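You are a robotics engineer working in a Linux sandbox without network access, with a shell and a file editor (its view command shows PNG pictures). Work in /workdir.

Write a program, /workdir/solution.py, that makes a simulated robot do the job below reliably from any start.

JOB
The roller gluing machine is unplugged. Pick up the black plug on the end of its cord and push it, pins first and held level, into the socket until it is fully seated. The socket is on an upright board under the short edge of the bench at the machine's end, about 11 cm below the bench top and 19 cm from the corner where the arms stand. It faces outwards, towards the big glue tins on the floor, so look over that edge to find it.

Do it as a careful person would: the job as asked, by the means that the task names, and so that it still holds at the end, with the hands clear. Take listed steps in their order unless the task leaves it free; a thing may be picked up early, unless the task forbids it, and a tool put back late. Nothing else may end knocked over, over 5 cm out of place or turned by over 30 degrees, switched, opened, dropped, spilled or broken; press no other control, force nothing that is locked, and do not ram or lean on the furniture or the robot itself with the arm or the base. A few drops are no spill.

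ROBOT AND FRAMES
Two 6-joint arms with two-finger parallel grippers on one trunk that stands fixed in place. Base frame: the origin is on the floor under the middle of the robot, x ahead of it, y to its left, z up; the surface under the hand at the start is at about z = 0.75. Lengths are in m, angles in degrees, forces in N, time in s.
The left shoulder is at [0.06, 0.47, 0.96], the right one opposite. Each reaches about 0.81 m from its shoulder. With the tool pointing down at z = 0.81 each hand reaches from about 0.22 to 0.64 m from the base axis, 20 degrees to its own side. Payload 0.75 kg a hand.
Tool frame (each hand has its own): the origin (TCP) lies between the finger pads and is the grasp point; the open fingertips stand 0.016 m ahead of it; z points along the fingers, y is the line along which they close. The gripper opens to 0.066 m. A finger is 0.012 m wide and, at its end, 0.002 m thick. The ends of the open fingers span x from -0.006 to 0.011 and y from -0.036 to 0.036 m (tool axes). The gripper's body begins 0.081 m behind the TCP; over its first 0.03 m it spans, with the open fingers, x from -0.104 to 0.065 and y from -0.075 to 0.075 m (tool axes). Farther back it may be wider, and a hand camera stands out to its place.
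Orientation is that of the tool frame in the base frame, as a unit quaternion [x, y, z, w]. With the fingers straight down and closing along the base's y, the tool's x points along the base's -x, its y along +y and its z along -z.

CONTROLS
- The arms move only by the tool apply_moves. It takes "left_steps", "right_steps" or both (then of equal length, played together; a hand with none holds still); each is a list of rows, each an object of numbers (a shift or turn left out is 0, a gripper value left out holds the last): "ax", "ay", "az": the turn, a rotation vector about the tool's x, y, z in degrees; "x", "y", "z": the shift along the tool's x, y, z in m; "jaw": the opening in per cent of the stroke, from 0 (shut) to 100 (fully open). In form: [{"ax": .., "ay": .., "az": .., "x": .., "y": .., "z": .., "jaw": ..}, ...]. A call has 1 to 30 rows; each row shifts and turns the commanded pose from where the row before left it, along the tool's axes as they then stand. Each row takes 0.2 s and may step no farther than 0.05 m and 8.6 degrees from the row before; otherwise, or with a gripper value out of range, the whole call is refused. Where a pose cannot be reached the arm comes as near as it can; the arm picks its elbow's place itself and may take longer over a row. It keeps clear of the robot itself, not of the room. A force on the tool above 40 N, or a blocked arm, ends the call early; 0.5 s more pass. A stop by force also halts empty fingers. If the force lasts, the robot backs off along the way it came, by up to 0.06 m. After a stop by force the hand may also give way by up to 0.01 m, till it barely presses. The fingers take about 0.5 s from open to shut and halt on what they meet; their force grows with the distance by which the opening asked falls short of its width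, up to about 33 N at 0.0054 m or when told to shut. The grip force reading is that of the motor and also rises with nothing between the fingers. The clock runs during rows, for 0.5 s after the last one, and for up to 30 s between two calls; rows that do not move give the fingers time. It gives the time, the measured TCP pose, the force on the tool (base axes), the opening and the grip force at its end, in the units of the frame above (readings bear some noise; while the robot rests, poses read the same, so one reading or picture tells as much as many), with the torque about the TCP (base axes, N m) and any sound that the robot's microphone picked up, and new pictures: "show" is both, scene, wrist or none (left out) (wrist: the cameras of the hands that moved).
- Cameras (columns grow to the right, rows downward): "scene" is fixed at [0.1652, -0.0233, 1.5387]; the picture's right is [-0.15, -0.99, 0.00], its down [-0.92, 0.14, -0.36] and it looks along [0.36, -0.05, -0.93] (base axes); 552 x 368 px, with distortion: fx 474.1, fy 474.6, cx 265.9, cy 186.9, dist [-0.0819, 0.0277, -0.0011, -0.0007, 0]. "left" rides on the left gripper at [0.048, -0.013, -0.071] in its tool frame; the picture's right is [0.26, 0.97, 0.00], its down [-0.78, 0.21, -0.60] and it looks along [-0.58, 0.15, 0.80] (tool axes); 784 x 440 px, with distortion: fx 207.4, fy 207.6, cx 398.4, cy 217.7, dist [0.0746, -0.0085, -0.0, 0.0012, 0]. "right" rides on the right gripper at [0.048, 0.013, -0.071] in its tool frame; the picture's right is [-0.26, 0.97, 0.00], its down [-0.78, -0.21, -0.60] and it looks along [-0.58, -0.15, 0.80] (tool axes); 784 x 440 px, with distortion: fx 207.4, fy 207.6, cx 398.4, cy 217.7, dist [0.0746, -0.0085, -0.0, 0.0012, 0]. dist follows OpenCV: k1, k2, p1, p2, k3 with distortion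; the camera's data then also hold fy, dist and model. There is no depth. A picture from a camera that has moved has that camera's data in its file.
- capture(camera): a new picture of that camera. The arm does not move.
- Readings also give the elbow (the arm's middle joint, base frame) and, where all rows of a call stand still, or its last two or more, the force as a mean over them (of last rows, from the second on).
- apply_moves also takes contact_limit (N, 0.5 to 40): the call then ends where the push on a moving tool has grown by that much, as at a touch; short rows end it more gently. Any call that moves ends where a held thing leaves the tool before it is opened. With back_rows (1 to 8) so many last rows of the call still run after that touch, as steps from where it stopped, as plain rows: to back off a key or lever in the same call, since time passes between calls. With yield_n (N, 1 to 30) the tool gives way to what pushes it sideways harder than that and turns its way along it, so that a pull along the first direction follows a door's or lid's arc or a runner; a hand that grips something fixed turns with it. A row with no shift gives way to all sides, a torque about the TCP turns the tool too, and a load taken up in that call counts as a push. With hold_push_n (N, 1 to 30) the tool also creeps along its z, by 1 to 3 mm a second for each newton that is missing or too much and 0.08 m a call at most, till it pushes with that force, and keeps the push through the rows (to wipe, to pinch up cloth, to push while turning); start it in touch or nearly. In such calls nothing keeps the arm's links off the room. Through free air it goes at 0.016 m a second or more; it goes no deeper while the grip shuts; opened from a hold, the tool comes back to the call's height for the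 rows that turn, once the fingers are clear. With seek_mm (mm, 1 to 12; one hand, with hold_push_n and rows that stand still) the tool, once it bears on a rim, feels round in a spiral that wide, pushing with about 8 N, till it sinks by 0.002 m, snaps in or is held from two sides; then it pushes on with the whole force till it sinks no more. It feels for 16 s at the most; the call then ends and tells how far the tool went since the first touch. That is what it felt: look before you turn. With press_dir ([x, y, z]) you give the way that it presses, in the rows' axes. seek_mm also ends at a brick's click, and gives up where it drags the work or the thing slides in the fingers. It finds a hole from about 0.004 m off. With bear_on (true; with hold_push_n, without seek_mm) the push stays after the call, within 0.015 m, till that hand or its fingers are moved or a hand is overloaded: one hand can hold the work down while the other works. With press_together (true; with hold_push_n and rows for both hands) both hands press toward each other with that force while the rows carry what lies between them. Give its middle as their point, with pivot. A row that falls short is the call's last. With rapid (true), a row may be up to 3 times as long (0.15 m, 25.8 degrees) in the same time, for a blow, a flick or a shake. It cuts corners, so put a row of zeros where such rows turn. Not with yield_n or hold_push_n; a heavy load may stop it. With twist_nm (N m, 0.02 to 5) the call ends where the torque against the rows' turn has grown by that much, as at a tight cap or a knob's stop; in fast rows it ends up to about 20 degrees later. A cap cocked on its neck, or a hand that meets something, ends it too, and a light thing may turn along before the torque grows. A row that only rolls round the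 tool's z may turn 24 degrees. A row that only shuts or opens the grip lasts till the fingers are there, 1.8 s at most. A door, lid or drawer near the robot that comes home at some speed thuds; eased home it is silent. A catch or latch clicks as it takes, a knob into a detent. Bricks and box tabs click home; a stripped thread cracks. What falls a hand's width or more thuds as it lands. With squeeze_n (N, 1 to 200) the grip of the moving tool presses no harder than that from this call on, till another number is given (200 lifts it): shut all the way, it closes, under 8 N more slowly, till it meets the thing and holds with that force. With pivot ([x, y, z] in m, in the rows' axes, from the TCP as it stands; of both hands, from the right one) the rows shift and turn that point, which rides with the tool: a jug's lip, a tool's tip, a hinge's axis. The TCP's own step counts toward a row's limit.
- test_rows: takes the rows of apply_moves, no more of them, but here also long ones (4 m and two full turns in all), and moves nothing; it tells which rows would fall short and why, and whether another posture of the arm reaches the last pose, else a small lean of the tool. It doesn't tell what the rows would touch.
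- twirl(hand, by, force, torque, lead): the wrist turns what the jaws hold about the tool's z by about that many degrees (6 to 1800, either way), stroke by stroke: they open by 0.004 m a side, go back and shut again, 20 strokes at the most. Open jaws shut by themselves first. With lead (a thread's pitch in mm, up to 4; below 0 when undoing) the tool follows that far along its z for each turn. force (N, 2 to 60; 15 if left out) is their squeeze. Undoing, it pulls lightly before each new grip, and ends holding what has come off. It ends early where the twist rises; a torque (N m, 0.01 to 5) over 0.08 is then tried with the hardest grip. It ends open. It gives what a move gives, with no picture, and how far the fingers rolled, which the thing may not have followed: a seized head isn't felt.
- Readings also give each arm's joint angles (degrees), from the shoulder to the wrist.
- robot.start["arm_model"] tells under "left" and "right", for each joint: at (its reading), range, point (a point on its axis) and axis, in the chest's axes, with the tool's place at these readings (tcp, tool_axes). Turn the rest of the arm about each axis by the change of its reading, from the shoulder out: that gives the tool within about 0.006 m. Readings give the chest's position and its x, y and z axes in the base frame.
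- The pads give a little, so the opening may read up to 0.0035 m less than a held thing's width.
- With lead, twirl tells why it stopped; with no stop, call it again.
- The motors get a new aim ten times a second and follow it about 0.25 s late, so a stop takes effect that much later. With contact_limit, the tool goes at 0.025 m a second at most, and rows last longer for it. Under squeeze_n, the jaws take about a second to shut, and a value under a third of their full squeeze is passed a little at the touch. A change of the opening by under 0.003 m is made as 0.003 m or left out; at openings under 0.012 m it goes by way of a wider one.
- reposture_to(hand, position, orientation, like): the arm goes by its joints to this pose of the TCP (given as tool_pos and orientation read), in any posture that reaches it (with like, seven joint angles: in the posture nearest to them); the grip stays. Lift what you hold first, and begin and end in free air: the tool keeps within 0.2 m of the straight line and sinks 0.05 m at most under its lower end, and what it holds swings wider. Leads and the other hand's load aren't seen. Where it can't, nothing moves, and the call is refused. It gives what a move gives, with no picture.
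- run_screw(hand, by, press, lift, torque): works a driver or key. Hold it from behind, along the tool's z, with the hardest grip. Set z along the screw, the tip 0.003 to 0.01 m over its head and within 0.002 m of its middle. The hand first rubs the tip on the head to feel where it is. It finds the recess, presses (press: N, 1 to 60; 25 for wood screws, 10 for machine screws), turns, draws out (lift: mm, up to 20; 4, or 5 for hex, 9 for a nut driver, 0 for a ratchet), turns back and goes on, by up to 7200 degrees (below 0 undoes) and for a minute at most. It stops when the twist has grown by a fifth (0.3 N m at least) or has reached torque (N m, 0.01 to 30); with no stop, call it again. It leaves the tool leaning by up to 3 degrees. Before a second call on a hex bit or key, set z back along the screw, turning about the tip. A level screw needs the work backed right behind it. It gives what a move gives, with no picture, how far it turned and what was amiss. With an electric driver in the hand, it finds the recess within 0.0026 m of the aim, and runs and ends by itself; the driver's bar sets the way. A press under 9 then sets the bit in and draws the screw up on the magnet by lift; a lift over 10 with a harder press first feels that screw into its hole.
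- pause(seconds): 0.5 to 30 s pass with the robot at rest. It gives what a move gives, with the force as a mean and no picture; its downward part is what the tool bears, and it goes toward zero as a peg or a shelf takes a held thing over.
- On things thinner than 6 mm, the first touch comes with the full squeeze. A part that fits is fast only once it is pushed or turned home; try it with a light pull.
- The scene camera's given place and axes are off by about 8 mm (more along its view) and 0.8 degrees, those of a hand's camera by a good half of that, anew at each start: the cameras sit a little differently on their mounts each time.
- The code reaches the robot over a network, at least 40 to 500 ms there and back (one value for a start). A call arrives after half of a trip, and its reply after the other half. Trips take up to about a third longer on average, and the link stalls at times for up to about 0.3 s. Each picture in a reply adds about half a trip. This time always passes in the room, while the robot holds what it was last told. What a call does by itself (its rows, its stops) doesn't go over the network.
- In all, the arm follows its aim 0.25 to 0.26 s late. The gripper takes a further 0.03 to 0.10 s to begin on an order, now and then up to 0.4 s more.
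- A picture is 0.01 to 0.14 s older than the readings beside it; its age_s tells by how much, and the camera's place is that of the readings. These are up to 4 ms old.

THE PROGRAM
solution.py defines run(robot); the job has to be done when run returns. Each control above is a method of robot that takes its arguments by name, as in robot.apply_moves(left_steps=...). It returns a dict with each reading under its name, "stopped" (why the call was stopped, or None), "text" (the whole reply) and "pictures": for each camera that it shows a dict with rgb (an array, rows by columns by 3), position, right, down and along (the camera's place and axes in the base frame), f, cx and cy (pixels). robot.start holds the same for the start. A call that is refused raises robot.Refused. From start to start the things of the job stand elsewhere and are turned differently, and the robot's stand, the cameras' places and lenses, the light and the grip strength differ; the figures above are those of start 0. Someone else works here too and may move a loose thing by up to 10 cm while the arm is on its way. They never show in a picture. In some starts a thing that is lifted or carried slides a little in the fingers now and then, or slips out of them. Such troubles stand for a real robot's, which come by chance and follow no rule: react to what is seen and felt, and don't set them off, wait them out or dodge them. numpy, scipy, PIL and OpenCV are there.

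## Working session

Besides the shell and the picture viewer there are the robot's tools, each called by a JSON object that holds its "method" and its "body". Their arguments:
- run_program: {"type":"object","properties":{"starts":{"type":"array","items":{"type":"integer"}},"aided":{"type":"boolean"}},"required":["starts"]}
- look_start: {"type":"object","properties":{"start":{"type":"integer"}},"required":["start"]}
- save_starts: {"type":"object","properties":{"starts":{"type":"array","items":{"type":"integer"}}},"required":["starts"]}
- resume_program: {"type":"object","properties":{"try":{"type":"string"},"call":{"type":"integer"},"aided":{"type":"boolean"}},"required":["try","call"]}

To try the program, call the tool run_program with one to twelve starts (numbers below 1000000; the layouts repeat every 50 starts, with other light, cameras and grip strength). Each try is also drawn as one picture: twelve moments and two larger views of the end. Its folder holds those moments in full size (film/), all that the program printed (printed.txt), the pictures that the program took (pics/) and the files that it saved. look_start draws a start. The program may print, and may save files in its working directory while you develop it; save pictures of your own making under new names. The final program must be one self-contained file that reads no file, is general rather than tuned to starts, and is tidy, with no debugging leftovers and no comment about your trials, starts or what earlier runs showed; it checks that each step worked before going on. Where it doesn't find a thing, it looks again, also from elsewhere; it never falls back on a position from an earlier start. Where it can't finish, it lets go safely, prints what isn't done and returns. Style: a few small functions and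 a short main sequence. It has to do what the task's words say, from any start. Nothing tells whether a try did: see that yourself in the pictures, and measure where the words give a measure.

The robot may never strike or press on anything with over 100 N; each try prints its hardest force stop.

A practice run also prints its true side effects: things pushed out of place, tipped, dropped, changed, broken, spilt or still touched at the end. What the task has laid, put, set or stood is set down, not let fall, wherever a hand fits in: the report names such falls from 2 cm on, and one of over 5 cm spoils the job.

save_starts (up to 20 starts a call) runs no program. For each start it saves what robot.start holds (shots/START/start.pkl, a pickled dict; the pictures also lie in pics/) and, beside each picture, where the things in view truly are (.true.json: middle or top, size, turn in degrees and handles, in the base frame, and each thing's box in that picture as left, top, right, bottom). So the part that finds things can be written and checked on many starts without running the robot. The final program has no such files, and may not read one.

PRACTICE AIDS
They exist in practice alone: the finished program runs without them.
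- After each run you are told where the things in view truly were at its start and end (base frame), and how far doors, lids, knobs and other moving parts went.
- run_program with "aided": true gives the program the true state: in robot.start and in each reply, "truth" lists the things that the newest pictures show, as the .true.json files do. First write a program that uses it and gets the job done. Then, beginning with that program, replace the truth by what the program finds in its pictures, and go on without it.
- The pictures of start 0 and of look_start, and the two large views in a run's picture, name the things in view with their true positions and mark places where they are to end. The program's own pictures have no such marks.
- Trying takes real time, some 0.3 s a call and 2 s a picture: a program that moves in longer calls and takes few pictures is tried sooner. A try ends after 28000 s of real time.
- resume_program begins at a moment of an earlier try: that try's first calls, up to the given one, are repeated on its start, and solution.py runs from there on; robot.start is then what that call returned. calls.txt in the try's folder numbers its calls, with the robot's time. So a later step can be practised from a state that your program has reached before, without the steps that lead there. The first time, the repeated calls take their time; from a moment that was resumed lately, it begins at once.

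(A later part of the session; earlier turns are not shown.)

```bash
cd /workdir && cat src/c_arm.py && cat src/z_debug.py && cat build.sh
```

```text
# ---------------------------------------------------------------- moving

STIFFNESS = np.array([2.8, 3.2, 4.0, 1.5, 2.0, 1.0])    # N m for each degree that a joint is off its aim
SAG = np.array([0.1, 0.9, -0.15, 0, 0.25, 0])           # degrees by which a joint rests beyond its aim
FRICTION = np.array([0.25, 1.35, 0.35, 0, 0.4, 0])      # degrees of aim that pass before a bending joint follows
JOINTS = [0, 1, 3, 4, 5, 6]
STRETCHED = 50


class Chain:
    """The kinematics of one arm."""

    def __init__(self, start, side):
        model = start["arm_model"][side]
        chest = pose(np.transpose(start["chest axes"]), start["chest position"])
        self.zero = np.array(model["at"])[JOINTS]
        self.low, self.high = np.array(model["range"])[JOINTS].T
        self.axes = unit(np.array(model["axis"])[JOINTS] @ chest[:3, :3].T)
        self.points = carry(chest, model["point"])[JOINTS]
        self.end = chest @ pose(Rotation.from_matrix(np.transpose(model["tool_axes"])).as_matrix(), model["tcp"])

    def forward(self, joints):
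        """The tool's pose and the Jacobian."""
        link, axes, points = np.eye(4), [], []
        spins = Rotation.from_rotvec(self.axes * (joints - self.zero)[:, None], degrees=True).as_matrix()
        for axis, point, spin in zip(self.axes, self.points, spins):
            axes.append(link[:3, :3] @ axis)
            points.append(carry(link, point))
            link = link @ pose(spin, point - spin @ point)
        tool = link @ self.end
        return tool, np.vstack([np.cross(axes, tool[:3, 3] - points).T, np.transpose(axes)])

    def solve(self, goal, joints):
        """The joints near the given ones that put the tool at goal, or None."""
        for _ in range(60):
            tool, jac = self.forward(joints)
            miss = np.r_[goal[:3, 3] - tool[:3, 3], Rotation.from_matrix(goal[:3, :3] @ tool[:3, :3].T).as_rotvec()]
            if np.abs(miss).max() < 1e-5:
                return joints
            step = np.degrees(np.linalg.solve(jac.T @ jac + 1e-5 * np.eye(6), jac.T @ miss))
            joints = joints + step * min(1, 20 / np.abs(step).max())
            joints[2] = max(joints[2], 3)
        return None

    def nearest(self, goal, held, joints, damping=0.1):
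        """The joints near the given ones that bring what the tool holds nearest to goal, its place before its turn."""
        def misses(trial):
            miss = between(goal, self.forward(trial)[0] @ held)
            return np.r_[3 * miss[:3] / MM, miss[3:], damping * (trial - joints)]

        low, high = self.low + 0.4, np.clip(joints, self.high - 0.4, self.high) + 1e-6
        return least_squares(misses, np.clip(joints, low, high), bounds=(low, high), xtol=1e-6).x

    def postures(self, goal):
        """All elbow-up postures for goal within the joints' ranges."""
        heading = np.degrees(np.arctan2(*(goal[:3, 3] - self.points[0])[1::-1]))
        here = np.degrees(np.arctan2(*(self.end[:3, 3] - self.points[0])[1::-1]))
        first = self.solve(goal, np.array([self.zero[0] + self.axes[0, 2] * (heading - here), 40, 70, 0, 50, 0]))
        if first is None:
            return []
        both = [first, first * (1, 1, 1, 1, -1, 1) + (0, 0, 0, 180, 0, 180)]
        both = [(joints + 180) % 360 - 180 for joints in both]
        return [joints for joints in both if np.all((self.low < joints) & (joints < self.high))]


class Trouble(Exception):
    """A step did not work."""


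def insist(worked, otherwise):
    if not worked:
        raise Trouble(otherwise)


class Arm(Chain):
    """One arm: moves planned in its joints, with their friction allowed for, and its hand's camera."""

    def __init__(self, robot, side):
        super().__init__(robot.start, side)
        self.robot, self.side = robot, side
        self.lead = np.array([FRICTION, -FRICTION]) - SAG
        self.mount, self.mount_score = None, 0
        self.held, self.taken_at = None, None
        self.note(robot.start)
        self.sent = self.joints

    def note(self, reply):
        self.reply = reply
        self.tool = pose(Rotation.from_quat(reply[self.side + "_orientation"]).as_matrix(), reply[self.side + "_tool_pos"])
        self.width = reply[self.side + "_width"]
        angles = np.array(reply[self.side + "_joint angles"], float)[JOINTS]
        joints = self.solve(self.tool, angles)
        self.joints = angles if joints is None else joints

    def drive(self, aims, jaw=None, rest=0, stride=0.04, **options):
        """Leads the joints' aims straight to new ones; tells whether the move ran to its end."""
        aims = np.clip(aims, self.low + 0.05, self.high - 0.05)
        for count in itertools.count(1):
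            path = [self.forward(joints)[0] for joints in np.linspace(self.sent, aims, count + 1)]
            steps = np.array([between(a, b) for a, b in zip(path, path[1:])])
            if np.all(np.linalg.norm(steps.reshape(-1, 2, 3), axis=2) < (stride, 7.5)):
                break
        rows = [dict(zip(("x", "y", "z", "ax", "ay", "az"), map(float, step))) for step in steps] + [{}] * rest
        if jaw is not None:
            rows[0]["jaw"] = jaw
        for part in np.array_split(rows, (len(rows) + 29) // 30):
            self.note(self.robot.apply_moves(**{self.side + "_steps": list(part)}, **options))
            if self.reply["stopped"] or "out of reach" in self.reply["text"]:
                self.sent = self.joints
                return False
        self.sent = aims
        return True

    def lead_to(self, joints, **options):
        """One move to these joints, aiming past them by what each joint is known to lag."""
        before, miss = self.joints, joints - self.joints
        there = np.abs(miss) < np.minimum(FRICTION, 0.08)
        done = self.drive(np.where(there, self.sent, joints + np.where(miss > 0, *self.lead)), **options)
        lag = np.clip(self.sent - self.joints, -2 * FRICTION - SAG, 2 * FRICTION - SAG)
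        for lead, way in zip(self.lead, (1, -1)) if done else ():
            learnt = np.where(way * (self.joints - before) > 0.1, (lead + lag) / 2, way * np.maximum(way * lead, way * lag))
            lead[:] = np.where(way * miss > 0.08, learnt, lead)
        return done

    def reach(self, joints, within=1.0, **options):
        """Moves to these joints and, given a tolerance (m), corrects till the tool rests that near.
        With the elbow nearly straight, friction alone can read as a blow, so it goes on there while it gains ground."""
        off = np.inf
        for _ in range(5):
            done = self.lead_to(joints, **options)
            before, off = off, np.linalg.norm(between(self.tool, self.forward(joints)[0])[:3])
            if off < within if done else self.joints[2] > STRETCHED or off > before - 0.001:
                break
        return done

    def go(self, goal, held=np.eye(4), near=None, damping=0.1, **options):
        """Moves what the tool holds to goal, in the posture that it has or in one near the given joints."""
        return self.reach(self.nearest(goal, held, self.joints if near is None else np.array(near, float), damping), **options)

    def press(self, goal, held, force):
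        """Aims the joints so that what the tool holds, held up short of goal, pushes with the force (N, base axes)."""
        joints = self.nearest(goal, held, self.joints, 0.5)
        tool, jac = self.forward(joints)
        torques = jac.T @ np.r_[force, np.cross(tool[:3, :3] @ held[:3, 3], force)]
        onward = self.nearest(shift(*0.005 * unit(force)) @ goal, held, joints, 0.5) - joints
        return self.drive(joints + np.where(onward > -0.02, *self.lead) + torques / STIFFNESS, rest=2)

    def relax(self):
        return self.drive(self.joints - SAG, rest=1)

    def grip(self, jaw):
        self.drive(self.sent, jaw=jaw, rest=2)
        self.held = None

    def take(self, held, narrowest, widest):
        """Shuts the fingers on a thing at this pose in the tool's frame; tells whether they met it."""
        self.grip(0)
        if narrowest < self.width < widest:
            self.held, self.taken_at = held, self.joints
        return self.holds()

    def holds(self):
        return self.held is not None and self.width > 0.006

    def look(self, calibrate=False):
        """A picture from the hand. The open fingertips in it can show how the camera really sits on the hand."""
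        self.drive(self.sent, show="wrist")
        view = View(self.reply["pictures"][self.side])
        if calibrate:
            score, seen = view.find(finger_shape(self.width, -20), self.tool, 0.016, (0.3, 0.3, 0.3))
            if score > self.mount_score:
                self.mount, self.mount_score = inv(seen) @ view.place, score
        if self.mount is not None:
            view.place = self.tool @ self.mount
        view.hidden = view.cover([carry(self.tool, part) for part in fingers(self.width, 16, -60)], 3)
        return view


# ======== DEBUG (not part of the final program)
import pickle, sys, time, traceback
np.set_printoptions(precision=1, suppress=True, linewidth=220)
_F = open('debug.txt', 'w')
def _p(*a): print(*a, file=_F, flush=True)
LOG = []; STATE = dict(calls=0, truth={}, n=0, t=0)
def _ypr(T): return np.round(Rotation.from_matrix(T[:3,:3]).as_euler('ZXY',degrees=True),1)
def _tr():
    t = STATE['truth'].get('roller gluing machine plug')
    return '' if t is None else f"T{np.round(np.array(t['centre'])*1000)} y{t['yaw']} t{t['tilt']}"
def _depth():
    t, s = STATE['truth'].get('roller gluing machine plug'), STATE['truth'].get('socket')
    return '' if not (t and s) else f"T{(t['centre'][1]-s['centre'][1])*1000-33:.0f}/{t['tilt']}"
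def _checkpoint(arm, *more):
    pickle.dump(dict(call=STATE['calls'], arm={k: v for k, v in vars(arm).items() if k not in ('robot', 'reply')}, more=more), open(f"ckpt{STATE['calls']}.pkl", 'wb'))
class _Spy:
    def __init__(s, robot):
        s._r = robot; s.start = robot.start; s.Refused = robot.Refused; s._see(robot.start)
    def _see(s, r):
        STATE['t'] = r.get('time_s') or STATE['t']
        for t in r.get('truth') or []: STATE['truth'][t['name']] = t
    def __getattr__(s, name):
        def f(**k):
            r = getattr(s._r, name)(**k); STATE['calls'] += 1; s._see(r); STATE['reply'] = r
            if r['stopped'] or 'out of reach' in r['text'] or r.get('heard'):
                _p('  !!', STATE['calls'], _who(), r['stopped'], r.get('heard'), [l[:150] for l in r['text'].split('\n') if 'reach' in l])
            return r
        return f
def _who():
    return '>'.join(f.name for f in traceback.extract_stack() if f.filename == traceback.extract_stack()[-1].filename and f.name not in ('run','_run','f','_who','_find','_drive','_look','<listcomp>','<genexpr>'))
_find0, _drive0, _look0, _run = View.find, Arm.drive, Arm.look, run
def _find(self, shape, guess, *a, **k):
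    t0 = time.process_time(); score, at = _find0(self, shape, guess, *a, **k)
    name = 'socket' if shape[0][0] is SOCKET[0][0] else 'plug' if shape[0][0] is BODY else 'tips'
    d = between(guess, at) * ([1000] * 3 + [1] * 3)
    _p(f"c{STATE['calls']} t{STATE['t']:.0f} #{len(LOG)} {_who()} {name} {score:.2f} at {at[:3,3]*1000} {_ypr(at)} d {d} ({time.process_time()-t0:.1f}s)", _tr() if name == 'plug' else '')
    LOG.append(dict(name=name, who=_who(), picture=self._pic, place=self.place.copy(), hidden=np.packbits(self.hidden > 0), shape=shape, guess=guess, args=(a, k), at=at, score=score, call=STATE['calls'], truth=dict(STATE['truth']), reply={k: v for k, v in STATE['reply'].items() if k != 'pictures'}))
    return score, at
_init0 = View.__init__
def _init(self, picture, *a): _init0(self, picture, *a); self._pic = picture
def _drive(self, aims, **k):
    ok = _drive0(self, aims, **k); r = self.reply
    if k.get("show") is None: _p(f"  c{STATE['calls']} {_who()} {self.side} p{self.tool[:3,3]*1000} q{self.joints} lag{self.sent-self.joints} w{self.width*1000:.1f} F{np.array(r.get(self.side+'_mean force') or r[self.side+'_force'])}", k or '')
    return ok
View.find, Arm.drive, View.__init__ = _find, _drive, _init
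def run(robot):
    try: _run(_Spy(robot))
    except Exception: _p(traceback.format_exc()); print(traceback.format_exc()[-300:])
    pickle.dump(LOG, open('log.pkl', 'wb'))
#!/bin/sh
cd /workdir; cat src/a_geometry.py src/b_vision.py src/c_arm.py src/d_job.py > solution.py
[ "$1" = final ] || cat $1 src/z_debug.py >> solution.py
python -c "import ast;ast.parse(open('solution.py').read())"
```

```bash
cd /workdir && cat src/d_job.py
```

```text
# ---------------------------------------------------------------- finding the socket and the plug

FACING = turn(x=-90)           # the socket faces +y; a plug turned like this has its cord up
HAND_OVER = turn(z=195)        # the plug upright, its cord towards the left hand
TAKING, PLUGGING = (44, 50, 74, 75, 44, 110), (38, 33, 95, 46, 20, -61)        # postures of the left arm
RESTING = np.array([4, -16, 118, 0, 77, 4])
RAISING = np.array([0, -12, 0, 0, 0, 0])
SURVEY = turn(z=45) @ turn(y=160) @ shift(0.03, 0, -0.13)                      # the right tool, looking at the origin


def find_socket(left):
    """Looks back under the bench's edge, from further places if need be."""
    guesses = [shift(x, y, BENCH - 0.11) @ FACING for x in np.arange(0.33, 0.64, 0.025) for y in np.arange(-0.12, 0.12, 0.015)]
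    for place in ((0.46, 0.13, 0.75), (0.40, 0.14, 0.72), (0.52, 0.14, 0.72), (0.46, 0.19, 0.78)):
        left.go(shift(*place) @ turn(x=-15) @ HAND_OVER @ boot_grip(50, 30), near=TAKING, jaw=100)
        view = left.look(calibrate=True)
        score, socket = best(view.find(SOCKET, at, 0.015, (5, 5, 5)) for at in view.search(SOCKET, guesses, 16, keep=3))
        if score > 0.6:
            return socket
    raise Trouble("the socket was not found")


def plug_on_bench(view, corner, spread, expected=None):
    """The plug in a view of the bench, as expected, or standing on its pins or tipped either way; or None."""
    turns = [turn(z=yaw) @ turn(x=tilt) for yaw in range(0, 360, 20) for tilt in (-45, 0, 28)]
    fits = [view.find(PLUG, shift(*spot), spread, (15, 4, 10), turns) for spot in dark_spots(view, corner)[:3]]
    if expected is not None:
        score, plug = view.find(PLUG, expected, 0.03, (8, 8, 8))
        fits.append((score + 0.05, plug))
    score, plug = best(fits)
    if score < 0.55:
        return None
    boot_in_bench = plug[2, 1] > np.sin(np.radians(37))        # then the outline was matched end for end
    return plug @ turn(z=180 * boot_in_bench)


def find_plug(robot, left, right, socket):
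    """The plug as the right hand sees it, and the scene camera's view, shifted to agree with that."""
    corner = socket[:2, 3] - (0.19, 0)
    scene = View(robot.capture(camera="scene")["pictures"]["scene"])
    scene.hidden = scene.cover([carry(arm.tool, HAND) for arm in (left, right)])
    seen = plug_on_bench(scene, corner, 0.008)
    spots = [shift(*corner + step, BENCH + 0.025) for step in ((0.13, -0.1), (0.05, -0.18), (0.19, -0.07))]
    for spot in spots if seen is None else [seen] + spots:
        right.go(shift(*spot[:3, 3]) @ SURVEY, near=(45, 40, 70, 0, 60, 0), damping=0.01, jaw=100)
        plug = plug_on_bench(right.look(calibrate=True), corner, 0.025, seen)
        if plug is not None:
            if spot is seen and np.linalg.norm((plug - seen)[:2, 3]) < 0.05:
                scene.place = shift(*(plug - seen)[:3, 3]) @ scene.place
            return scene, plug
    raise Trouble("the plug was not found")


def follow(view, shape, guess, spread, name):
    """A thing that should be near the guess; searched for more widely if it is not."""
    found = view.find(shape, guess, spread, (5, 5, 5))
    if found[0] < 0.65:
        turns = [turn(*by) for by in itertools.product((-14, 0, 14), repeat=3) if np.count_nonzero(by) < 3]
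        score, at = view.find(shape, guess, spread + 0.008, (8, 8, 8), turns)
        found = best([found, (score - 0.05, at)])
    if found[0] < 0.5:
        raise Trouble(f"the {name} is not where it should be")
    return found[1]


# ---------------------------------------------------------------- picking the plug up and handing it over

def body_grip(lean, side, flip):
    """The right tool in the plug's frame: across the body from behind, leaning away from the cord."""
    return shift(0, 0.004, -0.006) @ turn(x=-lean) @ turn(y=side) @ aim((0, 0, -1), (0, flip, 0)) @ shift(-0.003, 0, -0.016)


def boot_grip(rise, swing):
    """The left tool in the plug's frame: across the cord's boot, slanting towards the body."""
    along = (turn(y=-swing) @ turn(x=rise))[:3, :3] @ (0, 0, -1)
    return shift(0, -0.0235, 0) @ aim(along, (0, 1, 0)) @ shift(-0.008, 0, -0.016)


def choose_boot_grip(left, socket):
    """The farther the socket, the more the hand has to point along the arm."""
    for grip in (boot_grip(50, 30), boot_grip(46, 35), boot_grip(42, 40)):
        if left.nearest(socket @ shift(z=0.02), inv(grip), np.array(PLUGGING, float), 0.01)[1] < left.high[1] - 3:
            break
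    return grip


def strain(joints):
    """How hard a posture is on the arm: 0 when it is well within its reach."""
    return max(0, 18 - joints[2]) + 3 * max(0, joints[1] - 67) + max(0, 15 - joints[4]) + max(0, abs(joints[5]) - 165)


def crowding(view, clutter, tool):
    """How low the hand's corners hang over the bench and over the things on it."""
    corners = carry(tool, HAND_CORNERS)
    u, v = np.int32(np.clip(view.pixels(corners), 0, view.size - 1)).T
    height = (corners[:, 2] - BENCH) / MM
    return 0.5 * clutter[v, u] @ np.maximum(170 - height, 0) + 2 * max(0, 60 - height.min())


def choose_body_grip(right, plug, meeting, scene):
    """The grip, the plug's pose in it, the postures for taking and giving, and whether the left hand has room then.
    The cord unwinds on the way. A grip that leans towards the cord leaves no room,
    and only serves to stand a tipped plug up, so that a better grip reaches it."""
    clutter = clutter_round(scene, plug[:3, 3])
    standing = shift(*meeting[:3, 3]) @ turn(z=-20) @ turn(x=12)
    leans = [(-45, -1, 100), (-30, -1, 100), (0, -1, 25), (10, -1, 10), (10, 1, 30)]
    leans += itertools.product((20, 30, 45), (1, -1), [0])
    choices = []
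    for (lean, flip, tightness), side in itertools.product(leans, (0, -6, 6, -12, 12)):
        grip, squared, goal = body_grip(lean, side, flip), body_grip(lean, 0, flip), meeting if lean >= 0 else standing
        unwind = (heading(goal) + 30) % 360 - (heading(plug) + 30) % 360
        for take, give in itertools.product(right.postures(plug @ grip), right.postures(goal @ squared)):
            winds = abs((give - take) @ (1, 0, 0, 0, 0, -1) - unwind) > 180
            cost = tightness + 3 * (strain(take) + strain(give)) + crowding(scene, clutter, plug @ grip)
            choices.append((cost + 3 * abs(side) + 0.2 * abs(lean - 25) + 30 * winds, grip, inv(squared), take, give, lean >= 0))
    insist(choices, "the plug is out of reach")
    return min(choices, key=lambda choice: choice[0])[1:]


def pick_up(right, scene, plug, meeting):
    """Takes the plug by its body and holds it up for the left hand."""
    grip, held, take, give, leaves_room = choose_body_grip(right, plug, meeting, scene)
    _p('grip', between(np.eye(4), grip)[:3] * 1000, grip[:3, 2], take, give, leaves_room)
    right.reach(take + RAISING)
    for height, spread in ((0.05, 0.02), (0.02, 0.006)):
        insist(right.go(shift(z=height) @ plug @ grip, near=take, stride=0.02), "the right hand met something")
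        plug = follow(right.look(calibrate=True), PLUG, plug, spread, "plug")
    insist(right.go(plug @ grip, within=0.002, stride=0.015), "the right hand met something")
    insist(right.take(held, 0.031, 0.040), "the plug was not gripped")
    insist(right.go(shift(z=0.04) @ right.tool, stride=0.015), "the plug was not lifted")
    for joints in (give + RAISING / 2, give):
        insist(right.reach(joints, stride=0.02) and right.width > 0.031, "the plug left the right hand")
    if not leaves_room:
        right.taken_at = right.joints
        raise Trouble("the plug had to be stood up first")


def plug_on_offer(view, right, guess, spread):
    """The plug between the right fingers, as the left hand sees it."""
    shape = PLUG + [(carry(inv(right.held), part), None) for part in fingers(right.width + 0.001, 16, -60)]
    turns = [turn(z=yaw) @ turn(x=tilt) for yaw in (-7, 0, 7) for tilt in (-16, -8, 0, 8, 16)]
    score, plug = view.find(shape, guess, spread, (6, 6, 6), turns)
    return plug if score > 0.65 else follow(view, shape, guess, spread + 0.01, "plug")


def hand_over(right, left, grip):
    """The left hand takes the plug by the boot, and the right hand goes to rest."""
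    plug = right.tool @ right.held
    for back, spread, jaw in ((0.08, 0.05, 100), (0.045, 0.012, 100), (0.02, 0.006, 45)):
        done = left.go(plug @ grip @ shift(z=-back), near=TAKING, damping=0.01, stride=back / 2, jaw=jaw)
        insist(done, "the left hand met something")
        plug = plug_on_offer(left.look(calibrate=back > 0.05), right, plug, spread)
    for _ in range(4):
        insist(left.go(plug @ grip, within=0.001, stride=0.01), "the left hand met something")
        plug = plug_on_offer(left.look(), right, plug, 0.004)
        _p('   boot', between(plug @ grip, left.tool) * (1e3, 1e3, 1e3, 1, 1, 1))
        if np.linalg.norm(between(plug @ grip, left.tool)[:3]) < 0.0025:
            break
    insist(left.take(inv(left.tool) @ plug, 0.008, 0.012), "the boot was not gripped")
    right.grip(100)
    right.go(right.tool @ shift(z=-0.06))
    right.reach(RESTING)
    left.held = inv(left.tool) @ follow(left.look(), PLUG, left.tool @ left.held, 0.006, "plug")
    _p('   held', between(inv(grip), left.held) * (1e3, 1e3, 1e3, 1, 1, 1))
    insist(np.linalg.norm(between(inv(grip), left.held)[3:]) < 15, "the plug sits askew in the left hand")


def set_down(arm):
    """Lowers the held plug on to the bench where it was taken: turned elsewhere, its cord would twist it over."""
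    plug = arm.forward(arm.taken_at)[0] @ arm.held
    plug = shift(z=BENCH - carry(plug, np.vstack([BODY] + PINS))[:, 2].min()) @ plug
    arm.reach(arm.taken_at + RAISING / 2, stride=0.02)
    arm.go(shift(z=-0.003) @ plug, arm.held, stride=0.01)


def clear_hands(left, right):
    """Puts a held plug back on the bench, and takes both hands up and away, open."""
    if left.tool[2, 3] < BENCH:
        left.go(shift(y=0.05) @ left.tool, damping=0.5, stride=0.01)
        left.go(shift(z=0.16) @ left.tool, stride=0.02)
    for arm, jaw in ((left, 45), (right, 100)):
        if arm.holds():
            set_down(arm)
        arm.grip(jaw)
        arm.go(arm.tool @ shift(z=-0.05), damping=0.5, stride=0.015)
        arm.reach(arm.joints + RAISING)
        arm.reach(RESTING)


# ---------------------------------------------------------------- plugging in

ENTRY = np.array([-0.4, 0.3]) * MM        # the aim at the holes: a push deflects the soft arm the other way


def plug_in_fingers(view, left):
    """The plug held by its boot. Between flat pads it swings two ways but hardly slides, unless the picture says so."""
    guess, pads = left.tool @ left.held, shift(y=-0.027) @ aim((0, 1, 0), left.held[1, :3])
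    shape = [(carry(inv(pads), part), weight) for part, weight in PLUG]
    score, at = view.fit(shape, guess @ pads, guess @ pads, (0.0002, 0.0005, 0.0005, 2, 0.5, 3), (2, 2, 1.5, 1.5, 1, 1))
    _p('   pads', round(score, 2), between(guess @ pads, at) * (1e3, 1e3, 1e3, 1, 1, 1))
    slid_score, slid = view.find(PLUG, guess, 0.004, (5, 5, 5))
    score, plug = best([(score, at @ inv(pads)), (slid_score - 0.07, slid)])
    return plug if score > 0.55 else follow(view, PLUG, guess, 0.004, "plug")


def sight(left, socket, spread=0.004):
    """Sees the held plug and the socket in one picture; gives the socket and the pin tips' shift and turn from it."""
    insist(left.holds(), "the plug left the left hand")
    view = left.look()
    plug = plug_in_fingers(view, left)
    left.held = inv(left.tool) @ plug
    view.hidden |= view.cover([carry(plug, part) for part in [BODY, BOOT] + PINS], 3)
    socket = follow(view, SOCKET, socket, spread, "socket")
    _p('   tips', between(socket, plug @ PIN_TIPS) * (1e3, 1e3, 1e3, 1, 1, 1), _depth())
    return socket, between(socket, plug @ PIN_TIPS)


def slide_in(left, socket):
    """One run at the holes, steered picture by picture; gives the socket, and whether the pins now bear the plug."""
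    before, stuck = None, 0
    for _ in range(16):
        socket, miss = sight(left, socket)
        off, gap, tilt = miss[:2] - ENTRY, miss[2], np.linalg.norm(miss[3:])
        stuck = stuck + 1 if before is not None and gap > before - 0.0005 else 0
        if tilt < 7 and gap < (-0.007 if stuck < 3 else -0.005):
            return socket, True
        if stuck > (1 if gap > -0.003 else 3):
            break
        lined_up = gap < -0.003 or (gap < 0.003 and np.hypot(*off) < 0.002 and tilt < 6)
        goal = shift(*ENTRY - off * (stuck > 0), gap - 0.004 if lined_up else max(0.6 * gap - 0.001, 0.001))
        left.go(socket @ goal, left.held @ PIN_TIPS, damping=0.1 if gap > 0.008 else 0.5, stride=0.01)
        before = gap if lined_up else None
    return socket, False


def start_pins(left, socket):
    """Carries the plug over the edge and gets its pins into the holes.
    Each run comes from above and afar, so that no joint has to turn back against its friction near the holes."""
    insist(left.go(shift(0, 0.07, 0.16) @ socket, left.held, PLUGGING, damping=0.01, stride=0.02), "the plug was not carried")
    left.held = inv(left.tool) @ follow(left.look(), PLUG, left.tool @ left.held, 0.006, "plug")
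    for _ in range(4):
        for rise, gap, spread in ((0.04, 0.06, 0.03), (0.015, 0.03, 0.01), (0.005, 0.014, 0.01)):
            insist(left.go(socket @ shift(0, -rise, gap), left.held @ PIN_TIPS, stride=0.015), "the plug was not carried")
            socket = sight(left, socket, spread)[0]
        socket, entered = slide_in(left, socket)
        if entered:
            return socket
        left.go(socket @ shift(z=0.015), left.held @ PIN_TIPS, damping=0.5, stride=0.01)
    raise Trouble("the pins did not go into the holes")


def inspect(left, socket):
    """The socket, and how far the back of the plug in it stands off its face."""
    view = left.look()
    fingers_alone = view.hidden
    view.hidden = view.hidden | view.cover([carry(socket, block((-20, 20), (-45, 22), (0, 42), 5))])
    socket = follow(view, SOCKET, socket, 0.01, "socket")
    view.hidden = fingers_alone
    guesses = [socket @ shift(z=z) for z in np.arange(0.012, 0.03, 0.003)]
    score, plug = best(view.fit(PLUG, at, at, (0.0005, 0.001, 0.003, 2, 2, 2), (2, 1.5, 1, 1)) for at in guesses)
    _p('   tips', round(score, 2), between(socket, plug @ PIN_TIPS) * (1e3, 1e3, 1e3, 1, 1, 1), _depth())
    insist(score > 0.4, "the plug did not stay in the socket")
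    return socket, between(socket, plug)[2] + 0.012


def push(left, socket, tip, back):
    """Pushes on the middle of the plug's back with shut fingertips, ever harder; tells whether the plug clicked."""
    left.grip(0)
    left.go(socket @ shift(z=back + 0.003), tip, within=0.002, stride=0.01, damping=0.2)
    start, clicked = between(socket, left.tool @ tip), False
    _p('   finger', start * (1e3, 1e3, 1e3, 1, 1, 1))
    for force in (6, 12, 17, 22, 27, 32, 38):
        done = left.press(socket @ shift(z=between(socket, left.tool @ tip)[2]), tip, -force * socket[:3, 2])
        now, clicked = between(socket, left.tool @ tip), "snap" in str(left.reply.get("heard"))
        _p('   finger', force, now * (1e3, 1e3, 1e3, 1, 1, 1))
        if clicked or not done or np.hypot(*(now - start)[:2]) > 0.008:
            break
    left.relax()
    left.go(shift(-0.005, 0.025, 0.01) @ left.tool, stride=0.01, damping=0.5)
    left.grip(100)
    return clicked


def press_home(left, socket, grip):
    """Lets go of the boot, which lies too far from the pins' line for a firm push, and pushes the plug's back."""
    left.relax()
    left.grip(45)
    left.go(shift(-0.015, 0.04, 0.015) @ left.tool, stride=0.01, damping=0.5)
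    tip = inv(aim(grip[:3, 2], (0, 1, 1)) @ shift(0.002, 0, -0.016))        # rolled so that the hand clears the bench
    _checkpoint(left, socket, grip)
    left.go(socket @ shift(0, -0.01, 0.065), tip, damping=0.2, jaw=100)
    socket, back = inspect(left, socket)
    for _ in range(5):
        left.go(socket @ shift(z=back + 0.01), tip, stride=0.01, damping=0.2)
        socket, back = inspect(left, socket)
        clicked = push(left, socket, tip, back)
        socket, back = inspect(left, socket)
        if clicked and back < 0.026:
            return
    raise Trouble("the plug is in the socket but did not click home")


def fetch_and_start(robot, left, right, socket, grip):
    """Gets the pins into the socket; after a mishap it clears the hands and begins again."""
    meeting = shift(socket[0, 3] - 0.06, socket[1, 3] - 0.10, BENCH + 0.07) @ HAND_OVER
    for tries_left in range(5, -1, -1):
        try:
            pick_up(right, *find_plug(robot, left, right, socket), meeting)
            hand_over(right, left, grip)
            return start_pins(left, socket)
        except Trouble as trouble:
            _p('TROUBLE', trouble)
            if not tries_left:
                raise
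            print(f"Once more: {trouble}.")
            clear_hands(left, right)
            socket = find_socket(left)


def run(robot):
    left, right = Arm(robot, "left"), Arm(robot, "right")
    try:
        right.reach(RESTING)
        socket = find_socket(left)
        grip = choose_boot_grip(left, socket)
        socket = fetch_and_start(robot, left, right, socket, grip)
        press_home(left, socket, grip)
        left.go(shift(-0.03, 0.06, 0.08) @ left.tool, damping=0.5)
        print("The plug is seated in the socket.")
    except (Trouble, robot.Refused) as trouble:
        print(f"The plug is not seated: {trouble}.")
        clear_hands(left, right)
```

```bash
cd /workdir && cp -r src src_031 && ls runs | tail -20 && cat dev/entries.py && python dev/entries.py 031 | cut -c1-200 | head -150
```

```text
029_start12
029_start16
029_start17
029_start18
029_start19
029_start20
029_start21
029_start22
030_start0
030_start27
030_start29
030_start9
031_start0
031_start24
031_start25
031_start26
031_start27
031_start29
031_start59
031_start9
import sys,re,glob,numpy as np
for n in sys.argv[1:]:
  for d in sorted(glob.glob(f'runs/{n}_start*')):
    try: L=open(d+'/debug.txt').read().split('\n')
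    except: continue
    out=[];last=''
    for l in L:
        if 'slide_in' in l: last='s'
        elif 'start_pins' in l: last='b'; out+=['/'] if out and out[-1]!='/' else []
        elif 'bring_to' in l: last='b'
        elif 'press_home' in l: last='p'
        m=re.match(r'   tips \[(.*)\]',l)
        if m and last=='s':
            v=np.array(m.group(1).split(),float); out.append(f'({v[0]:.1f},{v[1]:.1f},{v[2]:.1f}|{np.linalg.norm(v[3:]):.0f})')
        if 'TROUBLE' in l: out.append('TROUBLE')
    print(d[5:],len(out),' '.join(out[:30]))
031_start0 18 TROUBLE TROUBLE / (-0.6,-1.2,15.9|0) (-2.9,3.0,9.2|1) (-2.4,3.3,5.5|1) (-0.8,1.2,2.9|1) (0.9,1.7,0.9|1) (1.0,1.7,1.3|2) (0.8,4.0,0.8|4) (-0.9,1.3,0.7|4) (0.2,0.3,-3.9|5) (0.3,0.2,-4.6|4)
031_start24 23 TROUBLE / (2.3,-4.7,11.9|1) (0.6,1.2,6.0|1) (0.8,-1.6,2.9|2) (0.5,0.1,1.1|3) (1.4,0.2,0.0|2) (1.2,0.4,-0.3|2) (1.5,0.5,-0.4|3) / (-0.0,-3.9,14.6|1) (-0.1,2.1,8.5|1) (-0.1,1.1,3.6|1) (0.
031_start25 9 (-1.0,-2.8,16.5|2) (-3.0,1.0,7.5|1) (-1.3,2.6,4.6|1) (-0.9,-0.8,3.6|1) (-1.5,3.5,1.9|0) (-0.1,-0.9,-0.7|1) (0.3,-0.2,-3.2|3) (0.5,1.0,-6.5|5) (0.6,2.0,-8.9|6)
031_start26 7 (-0.1,-3.7,13.6|2) (-0.8,0.8,6.8|0) (0.1,0.6,4.5|1) (-0.8,0.8,2.6|1) (0.1,0.4,-1.9|1) (1.1,1.4,-6.9|2) (0.8,1.3,-7.5|1)
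031_start27 14 (0.0,-5.1,12.0|0) (-0.8,1.3,5.4|0) (-0.5,0.8,3.8|1) (-0.2,-2.1,2.4|2) (-1.0,4.0,0.3|1) (-0.3,-1.8,3.2|1) (-0.5,-1.7,1.1|3) (0.0,4.3,0.6|2) (-1.6,-1.4,0.9|1) (2.2,3.0,0.2|1) (-1.2,-1.5,0
031_start29 8 TROUBLE / (-0.9,-6.9,11.8|1) (-2.0,-1.8,2.5|1) (0.6,-1.1,-0.5|1) (0.3,0.5,-5.2|1) (0.0,-0.2,-4.7|1) (0.3,1.0,-8.1|5)
031_start59 10 (-1.6,-5.5,14.0|2) (-1.5,-0.6,5.5|1) (0.5,-0.7,1.8|2) (0.6,0.0,-1.4|3) (0.6,0.7,-3.2|4) (0.5,1.2,-5.4|5) (0.4,0.7,-4.8|5) (0.3,1.3,-6.7|5) (0.5,0.7,-5.6|5) (0.5,1.4,-7.3|6)
031_start9 64 (-0.6,-3.4,15.4|1) (-0.8,0.8,9.4|1) (-1.0,1.6,5.4|2) (0.3,0.7,2.7|3) (-0.1,0.7,0.2|3) (0.2,0.4,0.5|2) (0.3,0.6,0.3|3) / (-4.5,-2.4,12.5|3) (-1.4,2.0,6.9|2) (-0.8,1.6,3.7|1) (-2.0,0.9,1.3
```

```bash
cd /workdir && grep -n "slide_in\|tips\|finger\|!!" runs/031_start26/debug.txt | cut -c1-230 | tail -60
```

```text
3:c3 t7 #0 find_socket>look tips 0.59 at [455.4 166.7 744.6] [  96.1   33.  -113.6] d [ 3.4 -2.9  1.1  0.1 -0.1 -0. ] (0.2s) 
9:c6 t12 #5 fetch_and_start>find_plug>look tips 0.66 at [ 449.4 -186.9  898.7] [ 44.8  -0.4 160. ] d [  4.4   3.6 -11.6   0.1  -0.    0. ] (0.3s) 
15:c9 t20 #8 fetch_and_start>pick_up>look tips 0.75 at [ 500.5 -129.5  839.1] [-62.2  12.  173.6] d [-0.3  6.1 -2.1 -0.  -0.  -0. ] (0.2s) 
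18:c11 t23 #10 fetch_and_start>pick_up>look tips 0.80 at [ 496.9 -135.9  815.8] [-61.5  12.6 173.7] d [ 0.1  6.  -1.9 -0.  -0.  -0. ] (0.2s) 
26:c18 t34 #12 fetch_and_start>hand_over>look tips 0.75 at [414.8  62.2 875. ] [ 104.9   28.9 -129.1] d [ 3.6 -3.   1.   0.1 -0.  -0.1] (0.2s) 
51:c38 t67 #20 fetch_and_start>start_pins>sight>plug_in_fingers plug 0.78 at [471.1 149.4 676.8] [ 70.2 -83.5  69. ] d [ 0.2 -0.  -0.2 -0.4 -1.3 -0.1] (0.1s) T[475. 146. 677.] y0.0 t87
53:   tips [ -4.8 -35.7  65.4   3.7   0.5   3.2] T65/87
56:c40 t70 #22 fetch_and_start>start_pins>sight>plug_in_fingers plug 0.74 at [474.3 114.3 654.1] [ 93.9 -85.6  92.3] d [ 0.  -0.1  0.   0.1 -0.2  0. ] (0.1s) T[479. 112. 654.] y0.0 t89
58:   tips [ -0.8 -13.6  30.7   1.2   0.1   1.5] T31/89
61:c42 t72 #24 fetch_and_start>start_pins>sight>plug_in_fingers plug 0.76 at [474.4  97.4 644. ] [106.6 -86.2 104.3] d [-0.   0.  -0.  -0.1 -0.2  0.2] (0.1s) T[479.  95. 644.] y1.0 t90
63:   tips [-0.1 -3.7 13.5  1.1 -0.7  0.9] T14/90
65:c43 t73 #26 fetch_and_start>start_pins>slide_in>sight>plug_in_fingers plug 0.75 at [474.4  97.4 644. ] [105.7 -86.1 103.5] d [-0.  -0.   0.   0.   0.1  0.2] (0.1s) T[479.  95. 644.] y1.0 t90
66:c43 t73 #27 fetch_and_start>start_pins>slide_in>sight>follow socket 0.84 at [475.9  52.7 641.3] [128.1 -86.7 126.4] d [ 0.   0.  -0.1  0.  -0.   0. ] (0.0s) 
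67:   tips [-0.1 -3.7 13.6  1.1 -0.7  0.9] T14/90
68:  c44 fetch_and_start>start_pins>slide_in>go>reach>lead_to left p[473.7  97.6 679.8] q[  35.6   54.6   92.8  101.3   18.5 -119.4] lag[ 0.1  0.5 -0.7 -0.5  0.2  0.3] w9.4 F[-9.1  6.8  9.7] {'stride': 0.01}
70:c45 t75 #28 fetch_and_start>start_pins>slide_in>sight>plug_in_fingers plug 0.73 at [473.6  90.5 638.8] [129.1 -86.  127.2] d [ 0.   0.2 -0.  -0.5 -0.2 -0. ] (0.1s) T[479.  88. 640.] y0.0 t91
71:c45 t75 #29 fetch_and_start>start_pins>slide_in>sight>follow socket 0.83 at [475.6  52.8 641. ] [127.4 -86.5 125.6] d [-0.3  0.3  0.2 -0.1 -0.2  0.1] (0.0s) 
72:   tips [-0.8  0.8  6.8 -0.   0.1  0.4] T7/91
73:  c46 fetch_and_start>start_pins>slide_in>go>reach>lead_to left p[474.4  94.5 679.7] q[  35.9   54.8   92.2  100.6   18.2 -118.2] lag[ 0.2  0.4 -0.5  0.8 -0.5 -0.9] w9.4 F[-7.6  7.3  9.3] {'stride': 0.01}
75:c47 t77 #30 fetch_and_start>start_pins>slide_in>sight>plug_in_fingers plug 0.73 at [474.6  87.7 638.7] [127.2 -86.1 125.1] d [ 0.1  0.2 -0.1 -0.3 -0.2  0.1] (0.1s) T[479.  86. 640.] y0.0 t91
76:c47 t77 #31 fetch_and_start>start_pins>slide_in>sight>follow socket 0.81 at [475.8  52.3 640.7] [120.7 -86.9 118.8] d [ 0.2  0.3 -0.5  0.5 -0.  -0.1] (0.0s) 
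77:   tips [ 0.1  0.6  4.5 -0.6 -0.2  0.3] T5/91
78:  c48 fetch_and_start>start_pins>slide_in>go>reach>lead_to left p[473.4  92.1 679.8] q[  36.3   54.8   92.1  101.2   17.7 -118.4] lag[ 0.2  0.5 -0.7 -0.3 -0.7 -0.1] w9.4 F[-8.7  8.3 10. ] {'stride': 0.01}
80:c49 t79 #32 fetch_and_start>start_pins>slide_in>sight>plug_in_fingers plug 0.73 at [473.7  85.3 638.8] [133.8 -86.1 131.5] d [ 0.1  0.2 -0.  -0.6 -0.1  0.1] (0.1s) T[478.  83. 639.] y0.0 t91
81:c49 t79 #33 fetch_and_start>start_pins>slide_in>sight>follow socket 0.81 at [475.8  51.9 640.8] [114.2 -87.1 112.3] d [-0.1 -0.1 -0.4  0.4 -0.  -0. ] (0.0s) 
82:   tips [-0.8  0.8  2.6 -1.  -0.4  0.1] T2/91
83:  c50 fetch_and_start>start_pins>slide_in>go>reach>lead_to left p[473.4  87.4 680.4] q[  37.1   54.9   91.6  102.1   16.7 -119.3] lag[ 0.1  0.5 -0.6 -0.7 -0.4  0.6] w9.4 F[-6.3  7.   9.3] {'stride': 0.01}
85:c51 t81 #34 fetch_and_start>start_pins>slide_in>sight>plug_in_fingers plug 0.74 at [474.3  81.  639.3] [139.  -87.1 136.3] d [ 0.   0.1 -0.  -0.4 -0.3 -0.1] (0.1s) T[479.  79. 640.] y1.0 t90
86:c51 t81 #35 fetch_and_start>start_pins>slide_in>sight>follow socket 0.78 at [475.6  52.  640.7] [116.8 -86.9 115. ] d [-0.1  0.2  0.1 -0.2  0.1  0.1] (0.1s) 
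87:   tips [ 0.1  0.4 -1.9 -0.6 -0.9 -0.8] T-2/90
88:  c52 fetch_and_start>start_pins>slide_in>go>reach>lead_to left p[474.3  84.7 680.4] q[  37.3   55.2   90.9  100.3   16.4 -117.2] lag[ 0.3  0.5 -0.4  1.6 -0.2 -1.8] w9.4 F[-9.2  9.1  9.4] {'stride': 0.01}
90:c53 t82 #36 fetch_and_start>start_pins>slide_in>sight>plug_in_fingers plug 0.74 at [474.9  78.3 639.2] [132.8 -87.1 129.8] d [-0.   0.1  0.1 -0.  -0.6  0.1] (0.1s) T[480.  76. 640.] y1.0 t90
91:c53 t82 #37 fetch_and_start>start_pins>slide_in>sight>follow socket 0.78 at [475.2  54.3 641.1] [144.1 -85.8 141.7] d [-0.4 -0.5  2.3 -2.  -0.6 -0.2] (0.1s) 
92:   tips [ 1.1  1.4 -6.9  1.5 -0.6 -0.5] T-5/90
93:  c54 fetch_and_start>start_pins>slide_in>go>reach>lead_to left p[474.5  84.6 679.9] q[  36.9   55.4   90.7  100.2   17.5 -116.9] lag[ 0.1  0.5 -0.6  0.4  0.4 -0.4] w9.4 F[-9.9  8.  10.1] {'stride': 0.01}
95:c55 t84 #38 fetch_and_start>start_pins>slide_in>sight>plug_in_fingers plug 0.74 at [474.7  77.8 638.7] [137.9 -86.1 135.3] d [-0.  -0.   0.  -0.2  0.3 -0. ] (0.1s) T[480.  76. 640.] y1.0 t91
96:c55 t84 #39 fetch_and_start>start_pins>slide_in>sight>follow socket 0.79 at [475.1  54.3 641. ] [140.9 -85.9 138.7] d [-0.1  0.1 -0.   0.2  0.2  0.1] (0.1s) 
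97:   tips [ 0.8  1.3 -7.5  0.5 -0.4  0. ] T-5/91
100:  !! 58 press_home>go>reach>lead_to>drive None thud []
104:   tips 0.09 [  0.   -1.3 -23.7  -0.2  -0.1   0.1] T48/159
```

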